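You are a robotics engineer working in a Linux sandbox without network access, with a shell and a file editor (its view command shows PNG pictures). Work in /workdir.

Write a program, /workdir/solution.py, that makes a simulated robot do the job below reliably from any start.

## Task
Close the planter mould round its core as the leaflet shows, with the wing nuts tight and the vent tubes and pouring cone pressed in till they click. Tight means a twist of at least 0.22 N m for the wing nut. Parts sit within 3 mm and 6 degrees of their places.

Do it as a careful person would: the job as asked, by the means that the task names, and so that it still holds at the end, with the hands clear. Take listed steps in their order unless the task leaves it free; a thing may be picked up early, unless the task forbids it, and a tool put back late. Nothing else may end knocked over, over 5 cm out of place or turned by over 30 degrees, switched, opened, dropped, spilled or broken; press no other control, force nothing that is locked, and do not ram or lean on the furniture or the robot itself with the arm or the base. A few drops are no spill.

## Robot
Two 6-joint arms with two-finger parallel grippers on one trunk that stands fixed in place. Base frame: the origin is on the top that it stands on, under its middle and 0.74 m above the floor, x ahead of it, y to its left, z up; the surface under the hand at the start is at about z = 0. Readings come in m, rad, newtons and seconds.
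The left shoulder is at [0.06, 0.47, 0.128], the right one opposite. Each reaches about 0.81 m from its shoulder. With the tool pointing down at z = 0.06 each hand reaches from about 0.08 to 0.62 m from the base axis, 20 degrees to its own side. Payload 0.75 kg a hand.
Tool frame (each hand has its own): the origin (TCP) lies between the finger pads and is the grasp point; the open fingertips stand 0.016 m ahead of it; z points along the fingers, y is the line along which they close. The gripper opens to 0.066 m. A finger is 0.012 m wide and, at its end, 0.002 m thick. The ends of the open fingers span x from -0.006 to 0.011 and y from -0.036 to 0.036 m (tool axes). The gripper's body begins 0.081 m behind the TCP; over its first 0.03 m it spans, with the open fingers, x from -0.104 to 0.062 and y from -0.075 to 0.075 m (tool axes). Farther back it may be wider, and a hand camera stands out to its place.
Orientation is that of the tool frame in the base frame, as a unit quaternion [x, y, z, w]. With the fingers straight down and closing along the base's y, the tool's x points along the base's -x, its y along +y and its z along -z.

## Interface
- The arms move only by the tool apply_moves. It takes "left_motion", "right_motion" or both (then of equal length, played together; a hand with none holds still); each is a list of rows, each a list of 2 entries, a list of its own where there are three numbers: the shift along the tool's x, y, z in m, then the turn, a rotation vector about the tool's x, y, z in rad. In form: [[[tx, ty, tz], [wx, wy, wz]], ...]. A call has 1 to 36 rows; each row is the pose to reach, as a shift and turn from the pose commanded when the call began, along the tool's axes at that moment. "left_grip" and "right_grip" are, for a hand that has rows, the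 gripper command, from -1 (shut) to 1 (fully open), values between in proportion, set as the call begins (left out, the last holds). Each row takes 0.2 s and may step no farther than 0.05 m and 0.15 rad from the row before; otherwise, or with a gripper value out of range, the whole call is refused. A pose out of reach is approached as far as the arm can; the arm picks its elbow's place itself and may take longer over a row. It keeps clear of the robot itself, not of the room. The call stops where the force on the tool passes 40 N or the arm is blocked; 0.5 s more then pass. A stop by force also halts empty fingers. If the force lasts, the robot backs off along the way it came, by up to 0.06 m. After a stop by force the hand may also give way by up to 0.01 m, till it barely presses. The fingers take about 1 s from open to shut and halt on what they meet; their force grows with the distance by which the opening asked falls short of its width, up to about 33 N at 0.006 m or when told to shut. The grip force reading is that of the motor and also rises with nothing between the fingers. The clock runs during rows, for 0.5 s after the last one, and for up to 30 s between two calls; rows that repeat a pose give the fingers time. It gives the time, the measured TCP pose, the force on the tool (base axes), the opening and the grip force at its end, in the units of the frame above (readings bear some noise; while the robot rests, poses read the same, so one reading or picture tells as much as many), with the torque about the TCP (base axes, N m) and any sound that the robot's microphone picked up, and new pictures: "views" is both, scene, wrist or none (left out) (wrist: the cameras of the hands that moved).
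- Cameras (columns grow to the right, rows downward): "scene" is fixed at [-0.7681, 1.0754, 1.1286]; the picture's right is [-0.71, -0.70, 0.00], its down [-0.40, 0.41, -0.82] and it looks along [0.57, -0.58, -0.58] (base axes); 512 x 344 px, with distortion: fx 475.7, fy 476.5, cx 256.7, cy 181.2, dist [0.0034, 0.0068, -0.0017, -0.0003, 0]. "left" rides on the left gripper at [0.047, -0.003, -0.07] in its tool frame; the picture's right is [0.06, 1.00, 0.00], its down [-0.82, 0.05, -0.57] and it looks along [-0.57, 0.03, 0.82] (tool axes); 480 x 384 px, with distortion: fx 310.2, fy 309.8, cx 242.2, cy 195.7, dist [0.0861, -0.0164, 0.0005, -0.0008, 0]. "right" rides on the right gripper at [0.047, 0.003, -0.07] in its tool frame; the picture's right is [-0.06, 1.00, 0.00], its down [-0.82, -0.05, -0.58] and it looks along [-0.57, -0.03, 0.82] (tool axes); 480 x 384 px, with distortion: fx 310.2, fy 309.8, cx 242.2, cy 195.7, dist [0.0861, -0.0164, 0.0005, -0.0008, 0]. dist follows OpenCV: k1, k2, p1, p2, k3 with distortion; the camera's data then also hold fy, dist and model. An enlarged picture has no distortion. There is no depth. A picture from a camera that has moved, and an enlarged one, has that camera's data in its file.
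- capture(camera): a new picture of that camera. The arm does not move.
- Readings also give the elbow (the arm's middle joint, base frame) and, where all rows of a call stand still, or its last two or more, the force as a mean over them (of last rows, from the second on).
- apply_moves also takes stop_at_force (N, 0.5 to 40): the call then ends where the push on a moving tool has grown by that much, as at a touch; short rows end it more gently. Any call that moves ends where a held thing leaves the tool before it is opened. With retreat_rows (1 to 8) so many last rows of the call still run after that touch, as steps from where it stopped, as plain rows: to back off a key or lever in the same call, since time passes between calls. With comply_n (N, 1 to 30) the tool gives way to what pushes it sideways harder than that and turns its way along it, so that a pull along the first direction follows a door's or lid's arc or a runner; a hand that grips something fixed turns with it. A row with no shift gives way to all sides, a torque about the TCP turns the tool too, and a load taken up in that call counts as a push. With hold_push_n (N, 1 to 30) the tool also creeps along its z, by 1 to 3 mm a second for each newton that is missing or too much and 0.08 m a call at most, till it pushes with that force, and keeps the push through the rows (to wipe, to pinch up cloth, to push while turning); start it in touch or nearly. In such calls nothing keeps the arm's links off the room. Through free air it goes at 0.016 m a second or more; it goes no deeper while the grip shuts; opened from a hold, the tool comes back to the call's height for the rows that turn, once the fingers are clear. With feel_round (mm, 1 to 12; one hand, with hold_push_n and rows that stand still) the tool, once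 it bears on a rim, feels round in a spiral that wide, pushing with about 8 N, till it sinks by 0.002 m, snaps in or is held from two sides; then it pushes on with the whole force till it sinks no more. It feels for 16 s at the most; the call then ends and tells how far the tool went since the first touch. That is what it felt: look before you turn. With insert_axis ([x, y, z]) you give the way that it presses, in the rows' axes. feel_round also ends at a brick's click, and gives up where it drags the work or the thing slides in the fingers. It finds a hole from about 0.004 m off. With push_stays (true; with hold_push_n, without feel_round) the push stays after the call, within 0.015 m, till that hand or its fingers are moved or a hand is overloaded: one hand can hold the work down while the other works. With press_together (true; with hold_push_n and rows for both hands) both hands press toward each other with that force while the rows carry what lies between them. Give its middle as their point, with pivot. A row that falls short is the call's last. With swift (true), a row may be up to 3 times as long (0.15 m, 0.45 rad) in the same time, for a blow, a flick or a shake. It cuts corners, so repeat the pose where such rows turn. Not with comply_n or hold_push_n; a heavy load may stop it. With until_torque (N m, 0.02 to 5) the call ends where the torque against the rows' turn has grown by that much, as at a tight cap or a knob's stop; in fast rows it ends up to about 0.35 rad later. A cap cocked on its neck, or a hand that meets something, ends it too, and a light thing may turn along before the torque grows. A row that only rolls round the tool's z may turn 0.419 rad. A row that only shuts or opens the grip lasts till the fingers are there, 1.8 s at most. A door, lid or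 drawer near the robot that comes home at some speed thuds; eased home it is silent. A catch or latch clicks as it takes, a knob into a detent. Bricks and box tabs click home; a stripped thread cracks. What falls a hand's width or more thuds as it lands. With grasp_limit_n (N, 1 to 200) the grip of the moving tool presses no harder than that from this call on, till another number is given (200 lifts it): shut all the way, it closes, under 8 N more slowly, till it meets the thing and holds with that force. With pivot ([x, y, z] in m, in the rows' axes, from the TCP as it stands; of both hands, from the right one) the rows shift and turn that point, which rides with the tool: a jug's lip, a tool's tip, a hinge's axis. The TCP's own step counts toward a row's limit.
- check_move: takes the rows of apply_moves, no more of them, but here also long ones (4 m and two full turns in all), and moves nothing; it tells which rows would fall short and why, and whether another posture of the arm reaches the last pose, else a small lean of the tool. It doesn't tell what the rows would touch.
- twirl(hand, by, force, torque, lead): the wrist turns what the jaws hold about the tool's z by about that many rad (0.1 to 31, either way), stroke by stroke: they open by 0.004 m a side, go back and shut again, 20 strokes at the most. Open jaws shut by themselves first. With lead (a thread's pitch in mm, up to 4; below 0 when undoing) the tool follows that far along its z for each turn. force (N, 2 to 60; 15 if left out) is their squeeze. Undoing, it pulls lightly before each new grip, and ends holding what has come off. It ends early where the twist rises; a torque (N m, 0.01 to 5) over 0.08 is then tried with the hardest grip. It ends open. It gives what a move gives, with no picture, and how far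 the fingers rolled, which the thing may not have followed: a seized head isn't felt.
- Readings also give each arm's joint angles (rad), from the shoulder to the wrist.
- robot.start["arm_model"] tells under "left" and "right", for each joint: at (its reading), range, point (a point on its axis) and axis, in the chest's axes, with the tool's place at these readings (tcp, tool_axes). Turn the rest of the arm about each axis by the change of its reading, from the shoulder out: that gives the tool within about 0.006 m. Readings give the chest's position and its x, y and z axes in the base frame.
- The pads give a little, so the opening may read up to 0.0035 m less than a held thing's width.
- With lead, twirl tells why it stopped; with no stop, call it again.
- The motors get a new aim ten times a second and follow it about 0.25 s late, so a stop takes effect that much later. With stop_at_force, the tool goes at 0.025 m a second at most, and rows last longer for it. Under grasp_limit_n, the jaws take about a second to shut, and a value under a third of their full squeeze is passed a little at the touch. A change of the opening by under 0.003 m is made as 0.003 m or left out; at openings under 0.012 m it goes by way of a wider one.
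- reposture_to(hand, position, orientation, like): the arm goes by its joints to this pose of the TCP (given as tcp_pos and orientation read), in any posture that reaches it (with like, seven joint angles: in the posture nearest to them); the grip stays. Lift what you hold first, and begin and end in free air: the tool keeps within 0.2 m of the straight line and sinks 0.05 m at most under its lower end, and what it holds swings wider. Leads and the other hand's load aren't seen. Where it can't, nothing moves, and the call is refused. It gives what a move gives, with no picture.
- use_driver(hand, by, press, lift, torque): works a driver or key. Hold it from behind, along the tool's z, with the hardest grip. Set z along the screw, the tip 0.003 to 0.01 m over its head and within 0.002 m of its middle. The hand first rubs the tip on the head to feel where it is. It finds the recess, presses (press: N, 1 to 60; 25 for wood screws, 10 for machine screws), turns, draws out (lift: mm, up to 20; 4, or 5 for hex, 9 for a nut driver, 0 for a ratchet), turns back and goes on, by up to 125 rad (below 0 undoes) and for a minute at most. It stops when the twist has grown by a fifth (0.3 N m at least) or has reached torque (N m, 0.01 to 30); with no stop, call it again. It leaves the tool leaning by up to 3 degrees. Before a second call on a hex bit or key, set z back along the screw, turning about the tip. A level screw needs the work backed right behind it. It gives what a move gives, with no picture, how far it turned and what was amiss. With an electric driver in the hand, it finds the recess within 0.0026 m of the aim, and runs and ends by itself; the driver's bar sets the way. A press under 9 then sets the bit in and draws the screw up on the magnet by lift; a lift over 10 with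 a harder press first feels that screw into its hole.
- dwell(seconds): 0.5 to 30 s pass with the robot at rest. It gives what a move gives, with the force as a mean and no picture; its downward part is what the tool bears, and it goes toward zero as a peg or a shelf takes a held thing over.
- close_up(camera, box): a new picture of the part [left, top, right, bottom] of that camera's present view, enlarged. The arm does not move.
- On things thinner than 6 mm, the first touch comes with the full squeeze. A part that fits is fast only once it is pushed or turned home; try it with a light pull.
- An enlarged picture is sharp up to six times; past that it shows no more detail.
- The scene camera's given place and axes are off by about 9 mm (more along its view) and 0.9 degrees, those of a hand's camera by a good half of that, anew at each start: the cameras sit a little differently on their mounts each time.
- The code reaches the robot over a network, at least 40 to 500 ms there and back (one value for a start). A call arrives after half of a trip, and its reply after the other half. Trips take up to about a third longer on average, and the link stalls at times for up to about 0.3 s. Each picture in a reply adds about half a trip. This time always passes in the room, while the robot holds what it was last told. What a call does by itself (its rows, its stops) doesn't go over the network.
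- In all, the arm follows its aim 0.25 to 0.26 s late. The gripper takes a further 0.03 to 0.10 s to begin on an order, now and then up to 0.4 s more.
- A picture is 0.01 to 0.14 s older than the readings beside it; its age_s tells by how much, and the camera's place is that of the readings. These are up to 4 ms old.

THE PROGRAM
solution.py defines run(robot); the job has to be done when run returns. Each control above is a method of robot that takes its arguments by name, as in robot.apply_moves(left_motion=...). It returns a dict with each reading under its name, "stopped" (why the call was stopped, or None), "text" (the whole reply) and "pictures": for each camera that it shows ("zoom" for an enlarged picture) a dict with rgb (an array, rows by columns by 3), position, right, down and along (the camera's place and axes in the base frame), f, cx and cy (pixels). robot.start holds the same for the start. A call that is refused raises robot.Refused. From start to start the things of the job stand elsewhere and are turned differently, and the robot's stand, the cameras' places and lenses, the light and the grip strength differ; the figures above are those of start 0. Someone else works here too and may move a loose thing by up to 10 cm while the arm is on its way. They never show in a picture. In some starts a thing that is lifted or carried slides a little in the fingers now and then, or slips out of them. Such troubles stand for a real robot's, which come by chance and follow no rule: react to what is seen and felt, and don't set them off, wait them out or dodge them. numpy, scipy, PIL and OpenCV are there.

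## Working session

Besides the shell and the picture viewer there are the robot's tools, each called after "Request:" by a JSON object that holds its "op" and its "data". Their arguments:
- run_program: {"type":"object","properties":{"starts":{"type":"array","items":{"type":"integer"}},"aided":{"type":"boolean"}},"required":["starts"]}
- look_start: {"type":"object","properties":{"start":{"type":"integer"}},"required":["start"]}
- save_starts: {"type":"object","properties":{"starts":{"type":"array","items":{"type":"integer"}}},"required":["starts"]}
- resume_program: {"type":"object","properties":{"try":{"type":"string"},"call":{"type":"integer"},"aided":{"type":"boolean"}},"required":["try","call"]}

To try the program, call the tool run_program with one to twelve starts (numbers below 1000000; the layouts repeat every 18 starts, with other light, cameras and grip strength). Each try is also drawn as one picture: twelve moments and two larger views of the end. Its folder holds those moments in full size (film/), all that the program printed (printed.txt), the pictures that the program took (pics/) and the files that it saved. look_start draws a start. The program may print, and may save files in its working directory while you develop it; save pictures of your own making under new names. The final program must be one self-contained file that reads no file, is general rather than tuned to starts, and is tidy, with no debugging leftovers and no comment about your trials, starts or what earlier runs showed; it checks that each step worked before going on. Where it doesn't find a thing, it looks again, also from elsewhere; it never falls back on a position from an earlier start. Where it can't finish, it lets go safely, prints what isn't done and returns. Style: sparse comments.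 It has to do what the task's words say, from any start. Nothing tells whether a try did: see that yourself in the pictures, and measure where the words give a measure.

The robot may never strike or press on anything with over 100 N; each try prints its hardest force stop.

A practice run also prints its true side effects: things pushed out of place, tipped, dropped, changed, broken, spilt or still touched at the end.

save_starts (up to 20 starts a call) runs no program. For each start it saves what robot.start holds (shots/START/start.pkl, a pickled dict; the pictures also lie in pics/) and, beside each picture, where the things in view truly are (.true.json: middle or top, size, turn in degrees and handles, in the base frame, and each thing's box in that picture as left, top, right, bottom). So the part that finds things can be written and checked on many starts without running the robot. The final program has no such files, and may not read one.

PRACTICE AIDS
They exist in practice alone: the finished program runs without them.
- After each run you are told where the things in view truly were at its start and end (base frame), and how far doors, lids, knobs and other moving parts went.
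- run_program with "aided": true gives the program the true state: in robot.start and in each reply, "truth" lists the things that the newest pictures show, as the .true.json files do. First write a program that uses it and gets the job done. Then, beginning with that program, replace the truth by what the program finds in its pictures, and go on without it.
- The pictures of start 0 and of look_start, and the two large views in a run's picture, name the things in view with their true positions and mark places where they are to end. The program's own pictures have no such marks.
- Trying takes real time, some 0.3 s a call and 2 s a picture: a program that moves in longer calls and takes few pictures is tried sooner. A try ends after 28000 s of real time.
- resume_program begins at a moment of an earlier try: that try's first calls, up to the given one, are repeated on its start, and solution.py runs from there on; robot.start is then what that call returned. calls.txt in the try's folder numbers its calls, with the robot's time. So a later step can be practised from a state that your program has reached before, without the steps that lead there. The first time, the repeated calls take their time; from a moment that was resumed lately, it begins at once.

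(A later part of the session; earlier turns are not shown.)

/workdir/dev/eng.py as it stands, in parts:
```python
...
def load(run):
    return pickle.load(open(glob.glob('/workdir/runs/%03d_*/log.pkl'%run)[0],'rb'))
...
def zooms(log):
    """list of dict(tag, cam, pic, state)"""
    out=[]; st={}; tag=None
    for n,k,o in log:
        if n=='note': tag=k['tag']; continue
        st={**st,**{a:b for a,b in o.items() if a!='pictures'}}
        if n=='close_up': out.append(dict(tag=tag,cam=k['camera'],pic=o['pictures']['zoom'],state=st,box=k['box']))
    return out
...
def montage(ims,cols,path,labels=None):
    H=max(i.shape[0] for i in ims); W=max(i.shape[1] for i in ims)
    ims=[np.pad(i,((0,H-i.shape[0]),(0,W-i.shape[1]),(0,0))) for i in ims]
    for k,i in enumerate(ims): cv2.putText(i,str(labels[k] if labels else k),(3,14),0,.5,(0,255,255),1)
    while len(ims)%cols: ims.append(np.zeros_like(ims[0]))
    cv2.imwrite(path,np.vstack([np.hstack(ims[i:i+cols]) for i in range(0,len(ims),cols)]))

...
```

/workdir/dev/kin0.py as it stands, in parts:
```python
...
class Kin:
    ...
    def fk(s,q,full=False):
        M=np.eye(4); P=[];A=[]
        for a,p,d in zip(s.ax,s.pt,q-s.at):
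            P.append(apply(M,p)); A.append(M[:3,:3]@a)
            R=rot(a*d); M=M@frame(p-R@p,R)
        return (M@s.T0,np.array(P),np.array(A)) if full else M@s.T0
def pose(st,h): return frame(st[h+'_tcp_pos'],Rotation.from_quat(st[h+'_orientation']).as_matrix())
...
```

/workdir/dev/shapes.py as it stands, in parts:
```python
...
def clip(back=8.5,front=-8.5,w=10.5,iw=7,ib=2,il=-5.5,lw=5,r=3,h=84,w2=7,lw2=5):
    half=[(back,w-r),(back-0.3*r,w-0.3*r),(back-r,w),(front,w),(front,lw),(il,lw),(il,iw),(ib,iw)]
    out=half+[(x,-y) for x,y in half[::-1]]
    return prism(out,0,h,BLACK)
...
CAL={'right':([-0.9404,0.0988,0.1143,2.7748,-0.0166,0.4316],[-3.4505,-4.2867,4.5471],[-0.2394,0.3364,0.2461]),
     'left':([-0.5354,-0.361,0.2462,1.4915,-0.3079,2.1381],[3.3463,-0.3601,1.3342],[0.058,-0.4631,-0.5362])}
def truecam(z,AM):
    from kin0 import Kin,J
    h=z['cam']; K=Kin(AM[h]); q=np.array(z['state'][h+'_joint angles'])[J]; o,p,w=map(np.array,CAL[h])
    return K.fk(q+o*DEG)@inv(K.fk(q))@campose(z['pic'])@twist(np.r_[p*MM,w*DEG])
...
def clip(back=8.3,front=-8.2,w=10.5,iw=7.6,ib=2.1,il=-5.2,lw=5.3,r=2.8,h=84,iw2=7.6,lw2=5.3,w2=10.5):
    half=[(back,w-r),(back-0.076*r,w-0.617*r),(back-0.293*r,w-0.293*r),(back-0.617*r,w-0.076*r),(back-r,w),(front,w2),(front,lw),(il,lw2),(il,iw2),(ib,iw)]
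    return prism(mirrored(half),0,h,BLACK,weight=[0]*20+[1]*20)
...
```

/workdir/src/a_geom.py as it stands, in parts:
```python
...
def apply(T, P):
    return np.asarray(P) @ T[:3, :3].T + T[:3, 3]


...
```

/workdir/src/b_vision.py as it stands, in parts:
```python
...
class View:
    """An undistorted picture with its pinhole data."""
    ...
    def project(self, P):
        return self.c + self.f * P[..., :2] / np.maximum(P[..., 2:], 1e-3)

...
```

```bash
cd /workdir; cat src/b_vision.py; cat dev/eng.py
```

```text
# ---------------------------------------------------------------- pictures

def ramp(x, lo, hi):
    return np.clip((x - lo) / (hi - lo), 0, 1)


def band(x, a, b, c, d):
    return np.minimum(ramp(x, a, b), 1 - ramp(x, c, d))


def likeness(rgb):
    """How well each pixel (0..1, table grey at 0.4) agrees with each colour class."""
    hsv = cv2.cvtColor(rgb.reshape(-1, 1, 3).astype(np.float32), cv2.COLOR_RGB2HSV)
    h, s, v = hsv.reshape(rgb.shape).transpose(rgb.ndim - 1, *range(rgb.ndim - 1))
    h = wrap(h - 120, 360) + 120
    lit = ramp(v, 0.04, 0.1)
    out = np.zeros((11,) + h.shape, np.float32)
    out[ANY] = 1
    out[STEEL] = 1 - ramp(s, 0.3, 0.7) * 0.7
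    out[ORANGE] = band(h, -25, -5, 26, 33) * ramp(s, 0.18, 0.4) * lit
    out[YELLOW] = band(h, 29, 37, 58, 75) * ramp(s, 0.17, 0.33) * lit
    out[GREEN] = band(h, 80, 105, 165, 185) * ramp(s, 0.15, 0.35) * ramp(v, 0.02, 0.06)
    out[BLUE] = band(h, 190, 203, 235, 255) * ramp(s, 0.2, 0.38) * lit
    out[BLACK] = (1 - ramp(v, 0.24, 0.48)) * (1 - ramp(s * v, 0.06, 0.12))
    out[WHITE] = ramp(v, 0.2, 0.42) * (1 - ramp(s, 0.25, 0.4))
    out[WOOD] = band(h, 16, 23, 35, 42) * band(s, 0.25, 0.38, 0.7, 0.82) * lit
    out[HOLE] = 1 - 0.7 * ramp(s * v, 0.15, 0.35)
    out[LINER] = np.maximum(out[ORANGE], 0.4 * out[YELLOW])
    return out


class View:
    """An undistorted picture with its pinhole data."""

    def __init__(self, pic, gain):
        self.rgb = pic["rgb"].astype(np.float32) * np.float32(gain)
        self.f, self.c = pic["f"], np.array([pic["cx"], pic["cy"]]) - 0.5
        self.size = np.array(self.rgb.shape[1::-1])
        self.smooth = cv2.GaussianBlur(self.rgb, (0, 0), 0.7)

    def project(self, P):
        return self.c + self.f * P[..., :2] / np.maximum(P[..., 2:], 1e-3)

    def rays(self, uv):
        d = (np.asarray(uv, float) - self.c) / self.f
        return np.concatenate([d, np.ones_like(d[..., :1])], -1)

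    def inside(self, uv, margin=0):
        return ((uv >= margin) & (uv <= self.size - 1 - margin)).all(-1)

    def sample(self, uv):
        grid = uv.reshape(len(uv), -1, 2).astype(np.float32)
        out = cv2.remap(self.smooth, grid, None, cv2.INTER_LINEAR, borderMode=cv2.BORDER_REPLICATE)
        return out.reshape(uv.shape[:-1] + (3,))


class Stage:
    """Meshes placed in a camera's frame, for ray casting."""

    def __init__(self, placed):
        tri, colour = [], []
        for mesh, T in placed:
            t = apply(T, mesh.V)[mesh.F]
            keep = (((mesh.N @ T[:3, :3].T) * t[:, 0]).sum(1) < 0) & (t[:, :, 2].min(1) > 0.004)
            tri.append(t[keep])
            colour.append(mesh.C[keep])
        tri = np.concatenate(tri)
        self.colour = np.concatenate(colour)
        self.w = 1 / tri[:, :, 2]
        self.xy = tri[:, :, :2] * self.w[:, :, None]
        self.lo, self.hi = self.xy.min(1).astype(np.float32), self.xy.max(1).astype(np.float32)

    def cast(self, xy):
        """Depth and colour of the nearest face along each ray (x, y, 1)."""
        near = np.nonzero(((self.hi >= xy.min(0)) & (self.lo <= xy.max(0))).all(1))[0]
        lo, hi = self.lo[near], self.hi[near]
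        x, y = xy.astype(np.float32).T[:, :, None]
        i, k = np.nonzero((x >= lo[:, 0]) & (x <= hi[:, 0]) & (y >= lo[:, 1]) & (y <= hi[:, 1]))
        k = near[k]
        d = self.xy[k] - xy[i, None]
        b = d[:, [1, 2, 0], 0] * d[:, [2, 0, 1], 1] - d[:, [1, 2, 0], 1] * d[:, [2, 0, 1], 0]
        hit = (b <= 0).all(1) & (b.sum(1) < 0)
        i, k, b = i[hit], k[hit], b[hit]
        w = (b * self.w[k]).sum(1) / b.sum(1)
        order = np.argsort(w)
        depth, colour = np.full(len(xy), np.inf), np.full(len(xy), ANY)
        depth[i[order]], colour[i[order]] = 1 / w[order], self.colour[k[order]]
        return depth, colour


class Edges:
    """Points on a mesh's visible edges and the picture's edges near each of them."""

    def __init__(self, view, mesh, T, stage, reach, count=260):
        self.view = view
        V = apply(T, mesh.V)
        facing = ((mesh.N @ T[:3, :3].T) * V[mesh.F[:, 0]]).sum(1) < 0
        i, j, a, b = mesh.E.T
        use = (facing[a] != facing[b]) | (mesh.crease & facing[a])
        use = np.nonzero(use & (mesh.W > 0) & (np.maximum(V[i, 2], V[j, 2]) > 0.02))[0]
        length = norm(view.project(V[i[use]]) - view.project(V[j[use]]), axis=1)
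        ends = np.r_[0, np.cumsum(np.minimum(length, 1500))]
        at = np.arange(1.0, ends[-1], max(4.0, ends[-1] / (8 * count)))
        k = np.searchsorted(ends, at, "right") - 1
        edge, t = use[k], (at - ends[k]) / (ends[k + 1] - ends[k])
        A, B = V[i[edge]], V[j[edge]]
        P = A + t[:, None] * (B - A)
        uv = view.project(P)
        along = unit(view.project(P + 1e-4 * unit(B - A)) - uv)
        normal = along[:, ::-1] * [1, -1]
        ok = np.nonzero(view.inside(uv, 4) & (P[:, 2] > 0.02))[0]
        sides = np.zeros((2, len(P)), int)
        if len(ok):
            rays = np.concatenate([view.rays(uv[ok] + s * normal[ok]) for s in (-1.5, 1.5, 0)])
            depth, colour = (x.reshape(3, -1) for x in stage.cast(rays[:, :2]))
            sides[:, ok] = colour[:2]
            ok = ok[depth[2] > P[ok, 2] - 4e-4]
        ok = ok[np.unique(np.linspace(0, len(ok) - 1, min(count, len(ok))).astype(int))]
        self.edge, self.t, self.sides = edge[ok], t[ok], sides[:, ok]
        self.P, self.uv, self.normal = apply(inv(T), P[ok]), uv[ok], normal[ok]
        self.weight = mesh.W[self.edge]
        self.offsets = self.scores = np.zeros((0, 5))
        if len(ok):
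            self.search(along[ok], int(reach))

    def search(self, along, reach):
        s = np.arange(-reach - 4, reach + 5)
        across = self.uv[:, None] + s[:, None] * self.normal[:, None]
        line = self.view.sample(across[:, None] + np.arange(-2, 3)[:, None, None] * along[:, None, None])
        line = line.mean(1)
        tone = np.sqrt(line + 0.01)
        g = norm(tone[:, 2:] - tone[:, :-2], axis=2)
        before, peak, after = g[:, 2:-4], g[:, 3:-3], g[:, 4:-2]
        like, rows = likeness(line), np.arange(len(line))
        a, b = self.sides
        fit_a, fit_b = like[a, rows], like[b, rows]
        agree = fit_a[:, 1:-7] * fit_b[:, 7:-1]
        for colour, other, stray in ((a, b, fit_a[:, 7:-1]), (b, a, fit_b[:, 1:-7])):
            marked = np.isin(colour, (ORANGE, YELLOW, GREEN, BLUE)) & np.isin(other, (ANY, STEEL, BLACK))
            agree = agree * (1 - 0.85 * stray * marked[:, None])
        score = peak ** 2 / (peak ** 2 + 0.03 ** 2) * (0.03 + agree) * (peak >= before) * (peak > after)
        score *= self.view.inside(across[:, 4:-4], 2)
        best = np.argsort(-score, 1)[:, :5]
        lo, mid, hi = (np.take_along_axis(x, best, 1) for x in (before, peak, after))
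        self.offsets = best - reach + np.clip(0.5 * (hi - lo) / (2 * mid - lo - hi + 1e-9), -0.5, 0.5)
        self.scores = np.take_along_axis(score, best, 1)

    def match(self, P, sigma):
        """For points P in the camera's frame: pixels to go along the normal, and how sure that is."""
        gone = ((self.view.project(P) - self.uv) * self.normal).sum(1)
        d = self.offsets - gone[:, None]
        p = self.scores * np.exp(-0.5 * (d / sigma) ** 2)
        total = p.sum(1)
        return (p * d).sum(1) / (total + 1e-12), total / (total + 0.12)

    def equations(self, T, sigma):
        """Normal equations for a small motion (shift, turn) of the mesh in its own frame."""
        P = apply(T, self.P)
        d, sure = self.match(P, sigma)
        n = np.c_[self.normal, -(self.normal * P[:, :2]).sum(1) / P[:, 2]] * (self.view.f / P[:, 2:])
        n = n @ T[:3, :3]
        J = np.c_[n, np.cross(self.P, n)]
        w = sure * self.weight / (4 + sigma ** 2)
        self.sure = sure
        return J.T @ (J * w[:, None]), J.T @ (d * w)

    def quality(self):
        return (self.sure @ self.weight) / (self.weight.sum() + 3)
import glob, pickle, os, sys
for _f in sorted(glob.glob('/workdir/src/[a-y]_*.py')):
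    exec(compile(open(_f).read(), _f, 'exec'), globals())
np.set_printoptions(precision=4, suppress=True, linewidth=200)

def load(run):
    return pickle.load(open(glob.glob('/workdir/runs/%03d_*/log.pkl'%run)[0],'rb'))
def campose(pic):
    R=np.c_[pic['right'],pic['down'],pic['along']]
    u,_,vt=np.linalg.svd(R)
    return frame(pic['position'],u@vt)
def zooms(log):
    """list of dict(tag, cam, pic, state)"""
    out=[]; st={}; tag=None
    for n,k,o in log:
        if n=='note': tag=k['tag']; continue
        st={**st,**{a:b for a,b in o.items() if a!='pictures'}}
        if n=='close_up': out.append(dict(tag=tag,cam=k['camera'],pic=o['pictures']['zoom'],state=st,box=k['box']))
    return out
def gain_of(rgb):
    a=rgb.reshape(-1,3).astype(float); m=a.max(1); s=(m-a.min(1))/(m+1)
    g=a[(s<0.25)&(m>50)]
    g=np.median(g,0)
    return 0.4/g
def draw(view, edges, scale=1, bright=1.5):
    im=(np.clip(view.rgb*bright,0,1)**0.85*255).astype(np.uint8)[:,:,::-1].copy()
    im=cv2.resize(im,None,fx=scale,fy=scale,interpolation=cv2.INTER_CUBIC)
    for e in edges:
        sure=getattr(e,'sure',np.ones(len(e.uv)))
        for p,s in zip(getattr(e,'now',e.uv),sure):
            q=np.round(((p+0.5)*scale-0.5)*16).astype(int)
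            cv2.circle(im,(int(q[0]),int(q[1])),12 if scale<2 else 16,(0,255,0) if s>0.5 else (255,0,255),-1,cv2.LINE_AA,4)
    return im
def montage(ims,cols,path,labels=None):
    H=max(i.shape[0] for i in ims); W=max(i.shape[1] for i in ims)
    ims=[np.pad(i,((0,H-i.shape[0]),(0,W-i.shape[1]),(0,0))) for i in ims]
    for k,i in enumerate(ims): cv2.putText(i,str(labels[k] if labels else k),(3,14),0,.5,(0,255,255),1)
    while len(ims)%cols: ims.append(np.zeros_like(ims[0]))
    cv2.imwrite(path,np.vstack([np.hstack(ims[i:i+cols]) for i in range(0,len(ims),cols)]))

def shapefit(build, par, free, views, Ts, sched=(12,8,5,3,2,1.5,1.2), prior=None, count=500, verbose=True, others=None, fix=None):
    """bundle: per-view pose + shared shape parameters"""
    par=dict(par); Ts=[T.copy() for T in Ts]; p0=dict(par); T0=[T.copy() for T in Ts]
    nf=len(free); N=nf+6*len(views)
    for sigma in sched:
        m=build(**par)
        dV=[]
        for k in free:
            q=dict(par); q[k]+=0.01; dV.append((build(**q).V-m.V)/0.01)
        es=[Edges(v,m,T,Stage([(m,T)]+(others(i) if others else [])),max(4,2.5*sigma),count) for i,(v,T) in enumerate(zip(views,Ts))]
        dp=np.zeros(nf)
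        for it in range(4):
            H=np.zeros((N,N)); g=np.zeros(N)
            for i,(e,T) in enumerate(zip(es,Ts)):
                if not len(e.P): continue
                a,b=m.E[e.edge,0],m.E[e.edge,1]
                D=np.array([d[a]+e.t[:,None]*(d[b]-d[a]) for d in dV]).reshape(nf,len(a),3)
                Pm=e.P+np.tensordot(dp,D,1)
                P=apply(T,Pm); d,sure=e.match(P,sigma); e.sure=sure; e.now=e.view.project(P); e.res=d
                n=np.c_[e.normal,-(e.normal*P[:,:2]).sum(1)/P[:,2]]*(e.view.f/P[:,2:]); n=n@T[:3,:3]
                J=np.c_[(D*n).sum(2).T,n,np.cross(Pm,n)]
                w=sure*e.weight/(1+sigma**2)
                idx=np.r_[np.arange(nf),nf+6*i+np.arange(6)]
                H[np.ix_(idx,idx)]+=J.T@(J*w[:,None]); g[idx]+=J.T@(d*w)
            for i in range(len(views)):
                s=np.array(prior if prior is not None else [.01]*3+[.05]*3); idx=nf+6*i+np.arange(6)
                H[idx,idx]+=1/s**2; g[idx]-=untwist(inv(T0[i])@Ts[i])/s**2
            for j,k in enumerate(free):
                H[j,j]+=1/1.0**2; g[j]-=(par[k]+dp[j]-p0[k])/1.0**2
            x=np.linalg.solve(H,g)
            dp+=x[:nf]
            for i in range(len(views)): Ts[i]=Ts[i]@twist(x[nf+6*i:nf+6*i+6])
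        for j,k in enumerate(free): par[k]+=dp[j]
    C=np.sqrt(np.diag(inv(H)))
    if verbose:
        print({k:'%.2f+-%.2f'%(par[k],C[j]) for j,k in enumerate(free)})
        print('quality',np.round([e.quality() for e in es],2),'rms',np.round([np.sqrt((e.res**2@e.sure)/e.sure.sum()) for e in es],2))
    return par,Ts,es
```

```bash
cd /workdir; cat dev/shapes.py; cat dev/kin0.py; cat dev/servo0.py; cat dev/base.py; cat solution.py
```

```text
from eng import *
def lid(t=8,hc=66.5,hr=4.5,vc=44,vr=4,r0=5.2,r1=8,br=16,bh=30,bi=8.5):
    z=t+0.05
    m=prism(box(78,78),0,t,YELLOW)
    m+=lathe([(hr+0.3,z),(hr,z),(0,z)],[YELLOW,HOLE],16,[0,1,0]).moved(shift(hc*MM,hc*MM)).round_z(4)
    m+=lathe([(r1,z),(r0,z),(vr,z),(0,z)],[BLUE,YELLOW,HOLE],24).moved(shift(vc*MM)).round_z(4)
    m+=lathe([(br,t),(br,bh),(bi,bh),(bi,t)],WHITE,40,[1,1,1,0])
    return m
def plate(t=12,dr=50,dr2=48,dz=17,pr=5,pt=3,pz=32,pc=66.5,hx=7,hz=102,sr=4,st=2,kc=53,kr=3,kt=1.5,kz=22,ch=0.5,cone=3,ha=0):
    m=prism(box(105,105),0,t,STEEL)
    m+=lathe([(dr,t),(dr2,dz),(0,dz)],ORANGE,64)
    m+=lathe([(pr,dz),(pr,pz-cone),(pt,pz),(0,pz)],STEEL,16,[.3,1,1,1])
    hexa=[(hx*np.cos(a),hx*np.sin(a)) for a in np.arange(6)*np.pi/3+ha*DEG]
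    post=prism(hexa,t,hz,STEEL)+lathe([(sr,hz),(sr,126-cone),(st,126),(0,126)],STEEL,16)
    pin=lathe([(kr,t),(kr,kz-cone),(kt,kz),(0,kz)],STEEL,16)
    for sx,sy in ((1,1),(1,-1),(-1,1),(-1,-1)):
        m+=post.moved(shift(sx*pc*MM,sy*pc*MM))+pin.moved(shift(sx*kc*MM,sy*kc*MM))
    return m
import inspect
def defaults(f): return {k:float(v.default) for k,v in inspect.signature(f).parameters.items()}
def plate(t=16,dr=54.1,dr2=52.3,dz=21.5,pr=5.5,pt=3.6,pz=38.5,pc=66.47,hx=7.5,hz=106,sr=3.8,st=1.8,kc=51,kr=3.7,kt=1.8,kz=27.3,hw=104,cone=4,c2=4,c3=4,h0=0,h1=0,h2=0,h3=0,sz=126):
    m=lathe([(105*2**.5,0),(105*2**.5,t-(105-hw)),(hw*2**.5,t),(0,t)],STEEL,4,[1,0,1,0]).moved(turn(z=np.pi/4))
    m+=lathe([(dr,t),(dr2,dz),(0,dz)],ORANGE,64)
    m+=lathe([(pr,dz),(pr,pz-c2),(pt,pz),(0,pz)],STEEL,16,[1,1,1,1])
    pin=lathe([(kr,t),(kr,kz-c3),(kt,kz),(0,kz)],STEEL,16)
    for (sx,sy),ha in zip(((1,1),(1,-1),(-1,1),(-1,-1)),(h0,h1,h2,h3)):
        hexa=[(hx*np.cos(a),hx*np.sin(a)) for a in np.arange(6)*np.pi/3+ha*10*DEG]
        post=prism(hexa,t,hz,STEEL)+lathe([(sr,hz),(sr,sz-cone),(st,sz),(0,sz)],STEEL,16)
        m+=post.moved(shift(sx*pc*MM,sy*pc*MM))+pin.moved(shift(sx*kc*MM,sy*kc*MM))
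    return m
def quarter(ro=62,ri=55,rf=84,ft=4,bt=6,rb=79,fh=84,lt=4,hr=4.3,lw=10,lw2=8.5,lr=81.5,hc=72,h=90,lc=4):
    a=np.linspace(-np.pi/4,np.pi/4,13)
    wall=[(ro*np.cos(t),ro*np.sin(t)) for t in a]+[(ri*np.cos(t),ri*np.sin(t)) for t in a[::-1]]
    m=prism(wall,0,h,[YELLOW]*12+[LINER]+[LINER]*12+[LINER],ORANGE,weight=([1]*14+[0.2]*11+[1])*2)
    fl=[(ro-0.2,0),(rf,0),(rf,bt),(rb,bt),(rb,ft),(ro-0.2,ft)]
    m+=prism(fl,0,fh,[ORANGE]+[YELLOW]*5,YELLOW).moved(turn(z=-np.pi/4))
    m+=prism([(x,-y) for x,y in fl[::-1]],0,fh,YELLOW).moved(turn(z=np.pi/4))
    m+=prism(mirrored([(lr,lw2-lc),(lr-0.3*lc,lw2-0.3*lc),(lr-lc,lw2),(60.5,lw)]),0,lt,YELLOW)
    z=lt+0.05
    m+=lathe([(hr+0.3,z),(hr,z),(0,z)],[YELLOW,HOLE],16,[0,1,0]).moved(shift(hc*MM))
    return m
def clip(back=8.5,front=-8.5,w=10.5,iw=7,ib=2,il=-5.5,lw=5,r=3,h=84,w2=7,lw2=5):
    half=[(back,w-r),(back-0.3*r,w-0.3*r),(back-r,w),(front,w),(front,lw),(il,lw),(il,iw),(ib,iw)]
    out=half+[(x,-y) for x,y in half[::-1]]
    return prism(out,0,h,BLACK)
def nut(r0=9,r1=6.8,hh=10.5,hr=4,t=1.6,x0=7.5,z0=1.5,x1=11.5,z1=3,x2=18.8,z2=12,x3=20,z3=19.5,x4=18.3,z4=22.5,x5=14.5,z5=22.3,x6=6.3,z6=10.5):
    m=lathe([(hr,hh),(hr,0),(r0,0),(r1,hh),(hr,hh)],STEEL,32)
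    w=prism([(x0,z0),(x1,z1),(x2,z2),(x3,z3),(x4,z4),(x5,z5),(x6,z6)],-t,t,STEEL).moved(turn(x=np.pi/2))
    return m+w.round_z(2)
def tube(r=6.5,sr=4,st=3,sl=8,ch=2,L=49,ri=3,ri2=4):
    return lathe([(ri,10),(ri,0),(st+0.01,0),(sr,ch),(sr,sl),(r,sl),(r,L),(ri2,L),(ri2,30)],BLUE,32,[0,.3,1,1,1,1,1,.5,0])
def cone(R=26,Ri=24.3,H=58,hb=47,nr=14,nz=22,sl=15,sr=8.3,st=7,ch=2):
    return lathe([(0,0),(st,0),(sr,ch),(sr,sl),(nr,sl),(nr,nz),(R,hb),(R,H),(Ri,H),(Ri,hb),(5,nz)],WHITE,48,[0,1,1,1,1,1,1,1,1,.3,0])
def core(r0=29,r1=27,r2=24,h=69,c=3):
    return lathe([(0,0),(r0,0),(r1,h-c),(r2,h),(0,h)],GREEN,48)
CAL={'right':([-0.9404,0.0988,0.1143,2.7748,-0.0166,0.4316],[-3.4505,-4.2867,4.5471],[-0.2394,0.3364,0.2461]),
     'left':([-0.5354,-0.361,0.2462,1.4915,-0.3079,2.1381],[3.3463,-0.3601,1.3342],[0.058,-0.4631,-0.5362])}
def truecam(z,AM):
    from kin0 import Kin,J
    h=z['cam']; K=Kin(AM[h]); q=np.array(z['state'][h+'_joint angles'])[J]; o,p,w=map(np.array,CAL[h])
    return K.fk(q+o*DEG)@inv(K.fk(q))@campose(z['pic'])@twist(np.r_[p*MM,w*DEG])
def quarter(ro=62,ri=55,re=55,rf=84,ft=4.5,bt=6.7,rb=78.5,fh=89.5,lt=5,hr=4.2,lw=11.8,lw2=9.7,lr=83,hc=72,h=89.7,lc=6,g=0.1,g2=0.1,rob=62,rb2=78.5):
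    a=np.linspace(-np.pi/4+g/ro,np.pi/4-g2/ro,17)
    wall=[(ro*np.cos(t),ro*np.sin(t)) for t in a]+[((re if k in(0,16) else ri)*np.cos(t),(re if k in(0,16) else ri)*np.sin(t)) for k,t in enumerate(a[::-1])]
    m=prism(wall,0,h,[YELLOW]*16+[LINER]+[LINER]*16+[LINER],ORANGE,weight=([1]*18+[0.1]*15+[1])*2)
    m.V[:17,:2]*=rob/ro
    fl=lambda g:[(ro-0.3,g),(rf,g),(rf,bt),(rb,bt),(rb2,ft),(ro-0.3,ft)]
    m+=prism(fl(g),0,fh,[ORANGE]+[YELLOW]*5,YELLOW).moved(turn(z=-np.pi/4))
    m+=prism([(x,-y) for x,y in fl(g2)[::-1]],0,fh,YELLOW).moved(turn(z=np.pi/4))
    m+=prism(mirrored([(lr,lw2-lc),(lr-0.3*lc,lw2-0.3*lc),(lr-lc,lw2),(60.5,lw)]),0,lt,YELLOW)
    z=lt+0.05
    m+=lathe([(hr+0.3,z),(hr,z),(0,z)],[YELLOW,HOLE],16,[0,1,0]).moved(shift(hc*MM))
    return m
def clip(back=8.3,front=-8.2,w=10.5,iw=7.6,ib=2.1,il=-5.2,lw=5.3,r=2.8,h=84,iw2=7.6,lw2=5.3,w2=10.5):
    half=[(back,w-r),(back-0.076*r,w-0.617*r),(back-0.293*r,w-0.293*r),(back-0.617*r,w-0.076*r),(back-r,w),(front,w2),(front,lw),(il,lw2),(il,iw2),(ib,iw)]
    return prism(mirrored(half),0,h,BLACK,weight=[0]*20+[1]*20)
def nut(r0=9,r1=6.6,hh=11,hr=4.05,t=1.6,x0=8.3,z0=2,x1=11.8,z1=3,x2=19.9,z2=11.2,x3=19.6,z3=19.7,x7=18.9,z7=21.4,x4=17.4,z4=22.7,x8=15.5,z8=22.9,x5=12.3,z5=22.2,x6=6.2,z6=11.2):
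    m=lathe([(hr,hh),(hr,0),(r0,0),(r1,hh),(hr,hh)],STEEL,32)
    w=prism([(x0,z0),(x1,z1),(x2,z2),(x3,z3),(x7,z7),(x4,z4),(x8,z8),(x5,z5),(x6,z6)],-t,t,STEEL).moved(turn(x=np.pi/2))
    return m+w.round_z(2)
def cone(R=26,Ri=24.3,H=55,hb=41,nr=14,nz=19.5,sl=15.2,sr=8.2,st=6,ch=3):
    return lathe([(0,0),(st,0),(sr,ch),(sr,sl),(nr,sl),(nr,nz),(R,hb),(R,H),(Ri,H),(Ri,hb),(5,nz)],WHITE,48,[0,1,1,1,1,1,1,1,1,0,0])
from eng import *
from scipy.optimize import least_squares
log=load(5); AM=log[0][2]['arm_model']
J=[0,1,3,4,5,6]
class Kin:
    def __init__(s,m):
        s.at=np.array(m['at'])[J]; s.pt=np.array(m['point'])[J]+[0,0,.128]; s.ax=unit(np.array(m['axis'])[J])
        R=np.array(m['tool_axes']).T; u,_,vt=np.linalg.svd(R)
        s.T0=frame(np.array(m['tcp'])+[0,0,.128],u@vt)
    def fk(s,q,full=False):
        M=np.eye(4); P=[];A=[]
        for a,p,d in zip(s.ax,s.pt,q-s.at):
            P.append(apply(M,p)); A.append(M[:3,:3]@a)
            R=rot(a*d); M=M@frame(p-R@p,R)
        return (M@s.T0,np.array(P),np.array(A)) if full else M@s.T0
def pose(st,h): return frame(st[h+'_tcp_pos'],Rotation.from_quat(st[h+'_orientation']).as_matrix())
if __name__=='__main__':
  PP=pickle.load(open('/workdir/tmp/plateposes2.pkl','rb')); LP=pickle.load(open('/workdir/tmp/lidposes.pkl','rb'))
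  for h,data in (('right',[(d,0) for d in PP[:16]]+[(d,1) for d in LP]),('left',[(d,0) for d in PP[16:]])):
    K=Kin(AM[h]); rows=[]
    for (st,C,T),o in data:
        q=np.array(st[h+'_joint angles'])[J]; Tt=pose(st,h)
        rows.append((q,Tt,C,T,o,st))
    print('fk err',np.abs([untwist(inv(K.fk(q))@Tt) for q,Tt,*_ in rows]).max(0))
    X0=np.mean([untwist(inv(Tt)@C) for q,Tt,C,*_ in rows],0); print('cam',X0, np.std([untwist(inv(Tt)@C) for q,Tt,C,*_ in rows],0)); X0=twist(X0)
    def grav(q):
        Tt,P,A=K.fk(q,True)
        pts=[(P[1]+P[2])/2,(P[2]+P[3])/2,(P[3]+P[4])/2,(P[4]+P[5])/2,apply(Tt,[-0.01,0,-0.11])]; ms=[0.8,0.32,0.41,0.11,0.7]
        return np.array([sum(A[j]@np.cross(pts[k]-P[j],[0,0,-9.81*ms[k]]) for k in range(max(j-1,0),5)) for j in range(6)])
    G=[grav(r[0]) for r in rows]
    for mode in ('off','off+grav','off+grav+sign'):
        def res(x,show=False):
            out=[]
            for (q,Tt,C,T,o,st),g in zip(rows,G):
                dq=x[:6]+(x[18:24]*g if 'grav' in mode else 0)+(x[24:30]*np.tanh(g/0.05) if 'sign' in mode else 0)
                cam=K.fk(q+dq)@inv(K.fk(q))@C@twist(x[6:12])
                W=flat(.31+x[12],.008+x[13],x[14]) if o==0 else flat(.265+x[15],-.198+x[16],-94*DEG+x[17])
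                u=untwist(inv(W)@cam@T); out.append(np.r_[u[:3]*1e3,u[3:]/DEG*3])
                if show: print(u[:3]*1e3,u[3:]/DEG,q,g)
            return np.r_[np.concatenate(out),x[:6]/.1,x[6:9]/.02,x[9:12]/.03,x[12:18]/[.0005,.0005,.01,.0005,.0005,.01],x[18:]/.1]
        s=least_squares(res,np.zeros(30)); x=s.x
        r=s.fun[:6*len(rows)].reshape(-1,6)
        print(h,mode,'rms',np.sqrt((r**2).mean(0))/[1,1,1,3,3,3]); print(' off',x[:6]/DEG,'cam',x[6:9]*1e3,x[9:12]/DEG,'obj',x[12:18]*1e3,'\n grav',x[18:24]/DEG,'sign',x[24:]/DEG)
    res(x,True)
from kin0 import *
def ik(K,T,q):
    q=q.copy()
    for i in range(30):
        M,P,A=K.fk(q,True)
        e=np.r_[T[:3,3]-M[:3,3],rotvec(T[:3,:3]@M[:3,:3].T)]
        Jm=np.c_[np.cross(A,M[:3,3]-P),A].T
        q+=np.linalg.solve(Jm.T@Jm+1e-8*np.eye(6),Jm.T@e)
    return q
if __name__=='__main__':
  log=load(6); 
  for h in ('right',):
    K=Kin(log[0][2]['arm_model'][h])
    C=pose(log[0][2],h); qp=np.array(log[0][2][h+'_joint angles'])[J]
    for n,k,o in log:
        if n=='apply_moves' and h+'_motion' in k:
            r=k[h+'_motion'][-1]; C=C@twist(np.r_[r[0],r[1]])
            q=np.array(o[h+'_joint angles'])[J]
            qc=ik(K,C,q)
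            print(np.round((qc-q)*1e3,1),'moved',np.round((q-qp)*1e3),'q',np.round(q[1:3],2), o['text'].split('\n')[0] if not o['text'].startswith('time') else ''); qp=q
  print([l for n,k,o in load(5) if n=='apply_moves' for l in o['text'].split('\n') if not l.startswith(('left_','right_','chest','time','left j','right j'))])
import pickle, time
import numpy as np, cv2
from scipy.spatial.transform import Rotation as Rot
np.set_printoptions(precision=4, suppress=True, linewidth=200)

def T(R=np.eye(3), p=(0,0,0)):
    M=np.eye(4); M[:3,:3]=R; M[:3,3]=p; return M
def rv(v): return Rot.from_rotvec(v).as_matrix()
def down(yaw=0., pitch=0., roll=0.):
    """yaw deg about base z; pitch deg about tool y; roll about tool x"""
    return rv([0,0,np.radians(yaw)])@np.diag([-1.,1,-1])@rv([0,np.radians(pitch),0])@rv([np.radians(roll),0,0])

class Log:
    def __init__(s, robot):
        s.r=robot; s.log=[('start',{},robot.start)]; s.state=dict(robot.start); s.Refused=robot.Refused; s.start=robot.start
    def __getattr__(s,name):
        def f(**k):
            t=time.time()
            out=getattr(s.r,name)(**k)
            out['wall']=time.time()-t
            s.log.append((name,k,out))
            s.state.update({a:b for a,b in out.items() if a!='pictures'})
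            return out
        return f
    def note(s,tag,**k): s.log.append(('note',dict(tag=tag,**k),{}))
    def save(s): pickle.dump(s.log,open('log.pkl','wb'))
    def pose(s,h):
        return T(Rot.from_quat(s.state[h+'_orientation']).as_matrix(), s.state[h+'_tcp_pos'])
    def rows(s,h,goal,step=0.04,turn=0.13,hold=1):
        D=np.linalg.inv(s.pose(h))@goal
        w=Rot.from_matrix(D[:3,:3]).as_rotvec(); t=D[:3,3]
        n=max(1,int(np.ceil(max(np.linalg.norm(t)/step,np.linalg.norm(w)/turn))))
        rows=[[(t*i/n).tolist(),(w*i/n).tolist()] for i in range(1,n+1)]
        return rows+[rows[-1]]*hold
    def go(s,h,p,R,grip=None,n=1,**k):
        for i in range(n):
            kk=dict(k); kk[h+'_motion']=s.rows(h,T(R,p))
            if grip is not None: kk[h+'_grip']=grip
            out=s.apply_moves(**kk)
            e=np.linalg.inv(T(R,p))@s.pose(h)
            print(h,'go',np.round(p,3),'err mm',(s.pose(h)[:3,3]-p)*1e3,'deg',np.degrees(Rot.from_matrix(e[:3,:3]).as_rotvec()),out['stopped'],'F',out[h+'_ft_force'],'wall %.2f'%out['wall'])
        return out
    def zoom_at(s,cam,pic,P,size):
        d=np.asarray(P)-pic['position']; z=d@pic['along']
        u=pic['cx']+pic['f']*(d@pic['right'])/z; v=pic['cy']+pic['f']*(d@pic['down'])/z
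        H,W=pic['rgb'].shape[:2]
        hw=min(max(size*pic['f']/z/2,W/12),W/2); hh=hw*H/W
        u=np.clip(u,hw,W-hw); v=np.clip(v,hh,H-hh)
        return s.close_up(camera=cam,box=[int(u-hw),int(v-hh),int(u+hw),int(v+hh)])

def look(P,dist,yaw,pitch=0.,roll=0.,up=12.):
    """TCP pose so that P is seen `up` degrees above the picture centre"""
    R=down(yaw,pitch,roll)
    a=np.radians(34.8-up)
    ray=np.array([-np.sin(a),0,np.cos(a)])
    return np.asarray(P)-R@(np.array([0.047,0,-0.07])+dist*ray), R
import sys; sys.path.insert(0,'/workdir/dev')
from base import *
def run(robot):
    r=Log(robot)
    try:
        r.go('left',[0.25,0.2,0.24],down(0),grip=0)
        r.go('right',[0.25,-0.3,0.3],down(45,-25))
        r.go('right',[0.25,-0.14,0.30],down(90,-55),n=2)
        for yaw in (0,-45,-90,-135,-180):
            r.go('left',[0.25,0.2,0.24],down(yaw),n=2)
            r.note('grip')
            r.close_up(camera='right',box=[80,10,400,266])
            r.close_up(camera='right',box=[200,130,280,194])
    finally: r.save()
```

```bash
cd /workdir; cat > dev/show8.py <<'E'
from eng import *
z=zooms(load(8))
ims=[cv2.cvtColor(np.clip(a['pic']['rgb']*1.6,0,255).astype(np.uint8),cv2.COLOR_RGB2BGR) for a in z]
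montage(ims[::2]+ims[1:2],3,'/workdir/tmp/m.png')
E
cd dev; python3 show8.py
```

```text
(no output)
```

View /workdir/tmp/m.png

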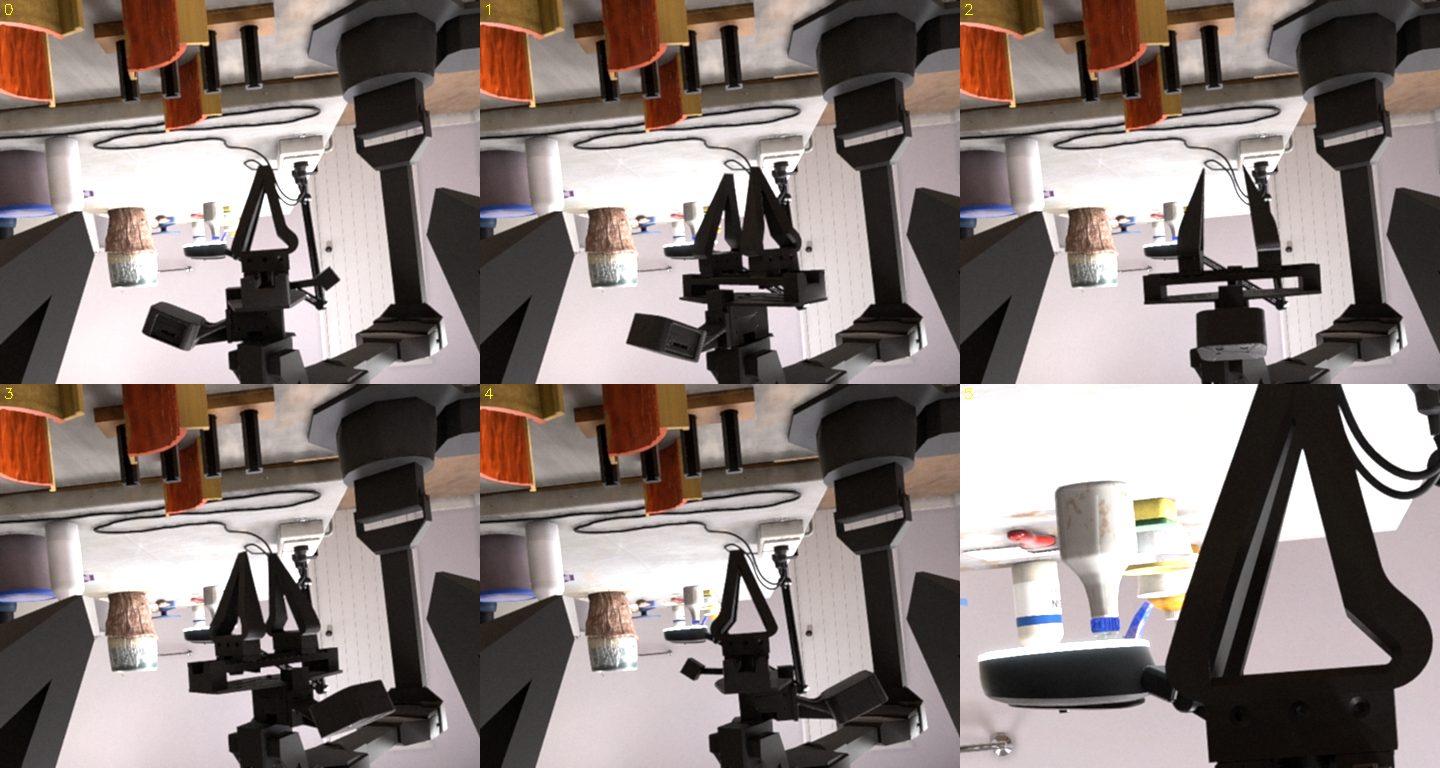

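```bash
cd /workdir; cat > dev/show8.py <<'E'
from shapes import *
from kin0 import Kin,J,pose
log=load(8); AM=log[0][2]['arm_model']
z=zooms(log)
out=[]
for k,plane in ((0,'xz'),(4,'yz')):
    a=z[k]; C=truecam(a,AM); st=a['state']
    K=Kin(AM['left']); q=np.array(st['left_joint angles'])[J]; o=np.array(CAL['left'][0])
    Tt=K.fk(q+o*DEG)@inv(K.fk(q))@pose(st,'left')
    v=View(a['pic'],1/255.)
    # rectify onto plane
    s=4.0
    U,W=np.meshgrid(np.arange(-130,90,1/s) if plane=='xz' else np.arange(-90,90,1/s),np.arange(-190,30,1/s))
    P=np.stack([U,0*U-16,W] if plane=='xz' else [0*U,U,W],-1)*MM
    uv=v.project(apply(inv(C)@Tt,P.reshape(-1,3))).reshape(U.shape+(2,)).astype(np.float32)
    im=cv2.remap((np.clip(v.rgb*2.2,0,1)**.7*255).astype(np.uint8),uv,None,cv2.INTER_CUBIC)[:,:,::-1].copy()
    u0=U[0,0]
    for x in range(int(u0//10*10),100,10):
        cv2.line(im,(int((x-u0)*s),0),(int((x-u0)*s),im.shape[0]),(0,200,0) if x%50 else (0,0,255),1)
        if x%20==0: cv2.putText(im,str(x),(int((x-u0)*s),12),0,.4,(255,0,0))
    for y in range(-190,30,10):
        cv2.line(im,(0,int((y+190)*s)),(im.shape[1],int((y+190)*s)),(0,200,0) if y%50 else (0,0,255),1)
        cv2.putText(im,str(y),(0,int((y+190)*s)),0,.4,(255,0,0))
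    out.append(im); print(apply(inv(Tt),C[:3,3]),st['left_finger_gap'])
cv2.imwrite('/workdir/tmp/m.png',np.hstack(out))
E
cd dev; python3 show8.py
```

```text
[ 0.0192 -0.4158 -0.0515] 0.0329
[-0.4157 -0.0095 -0.054 ] 0.0329
```

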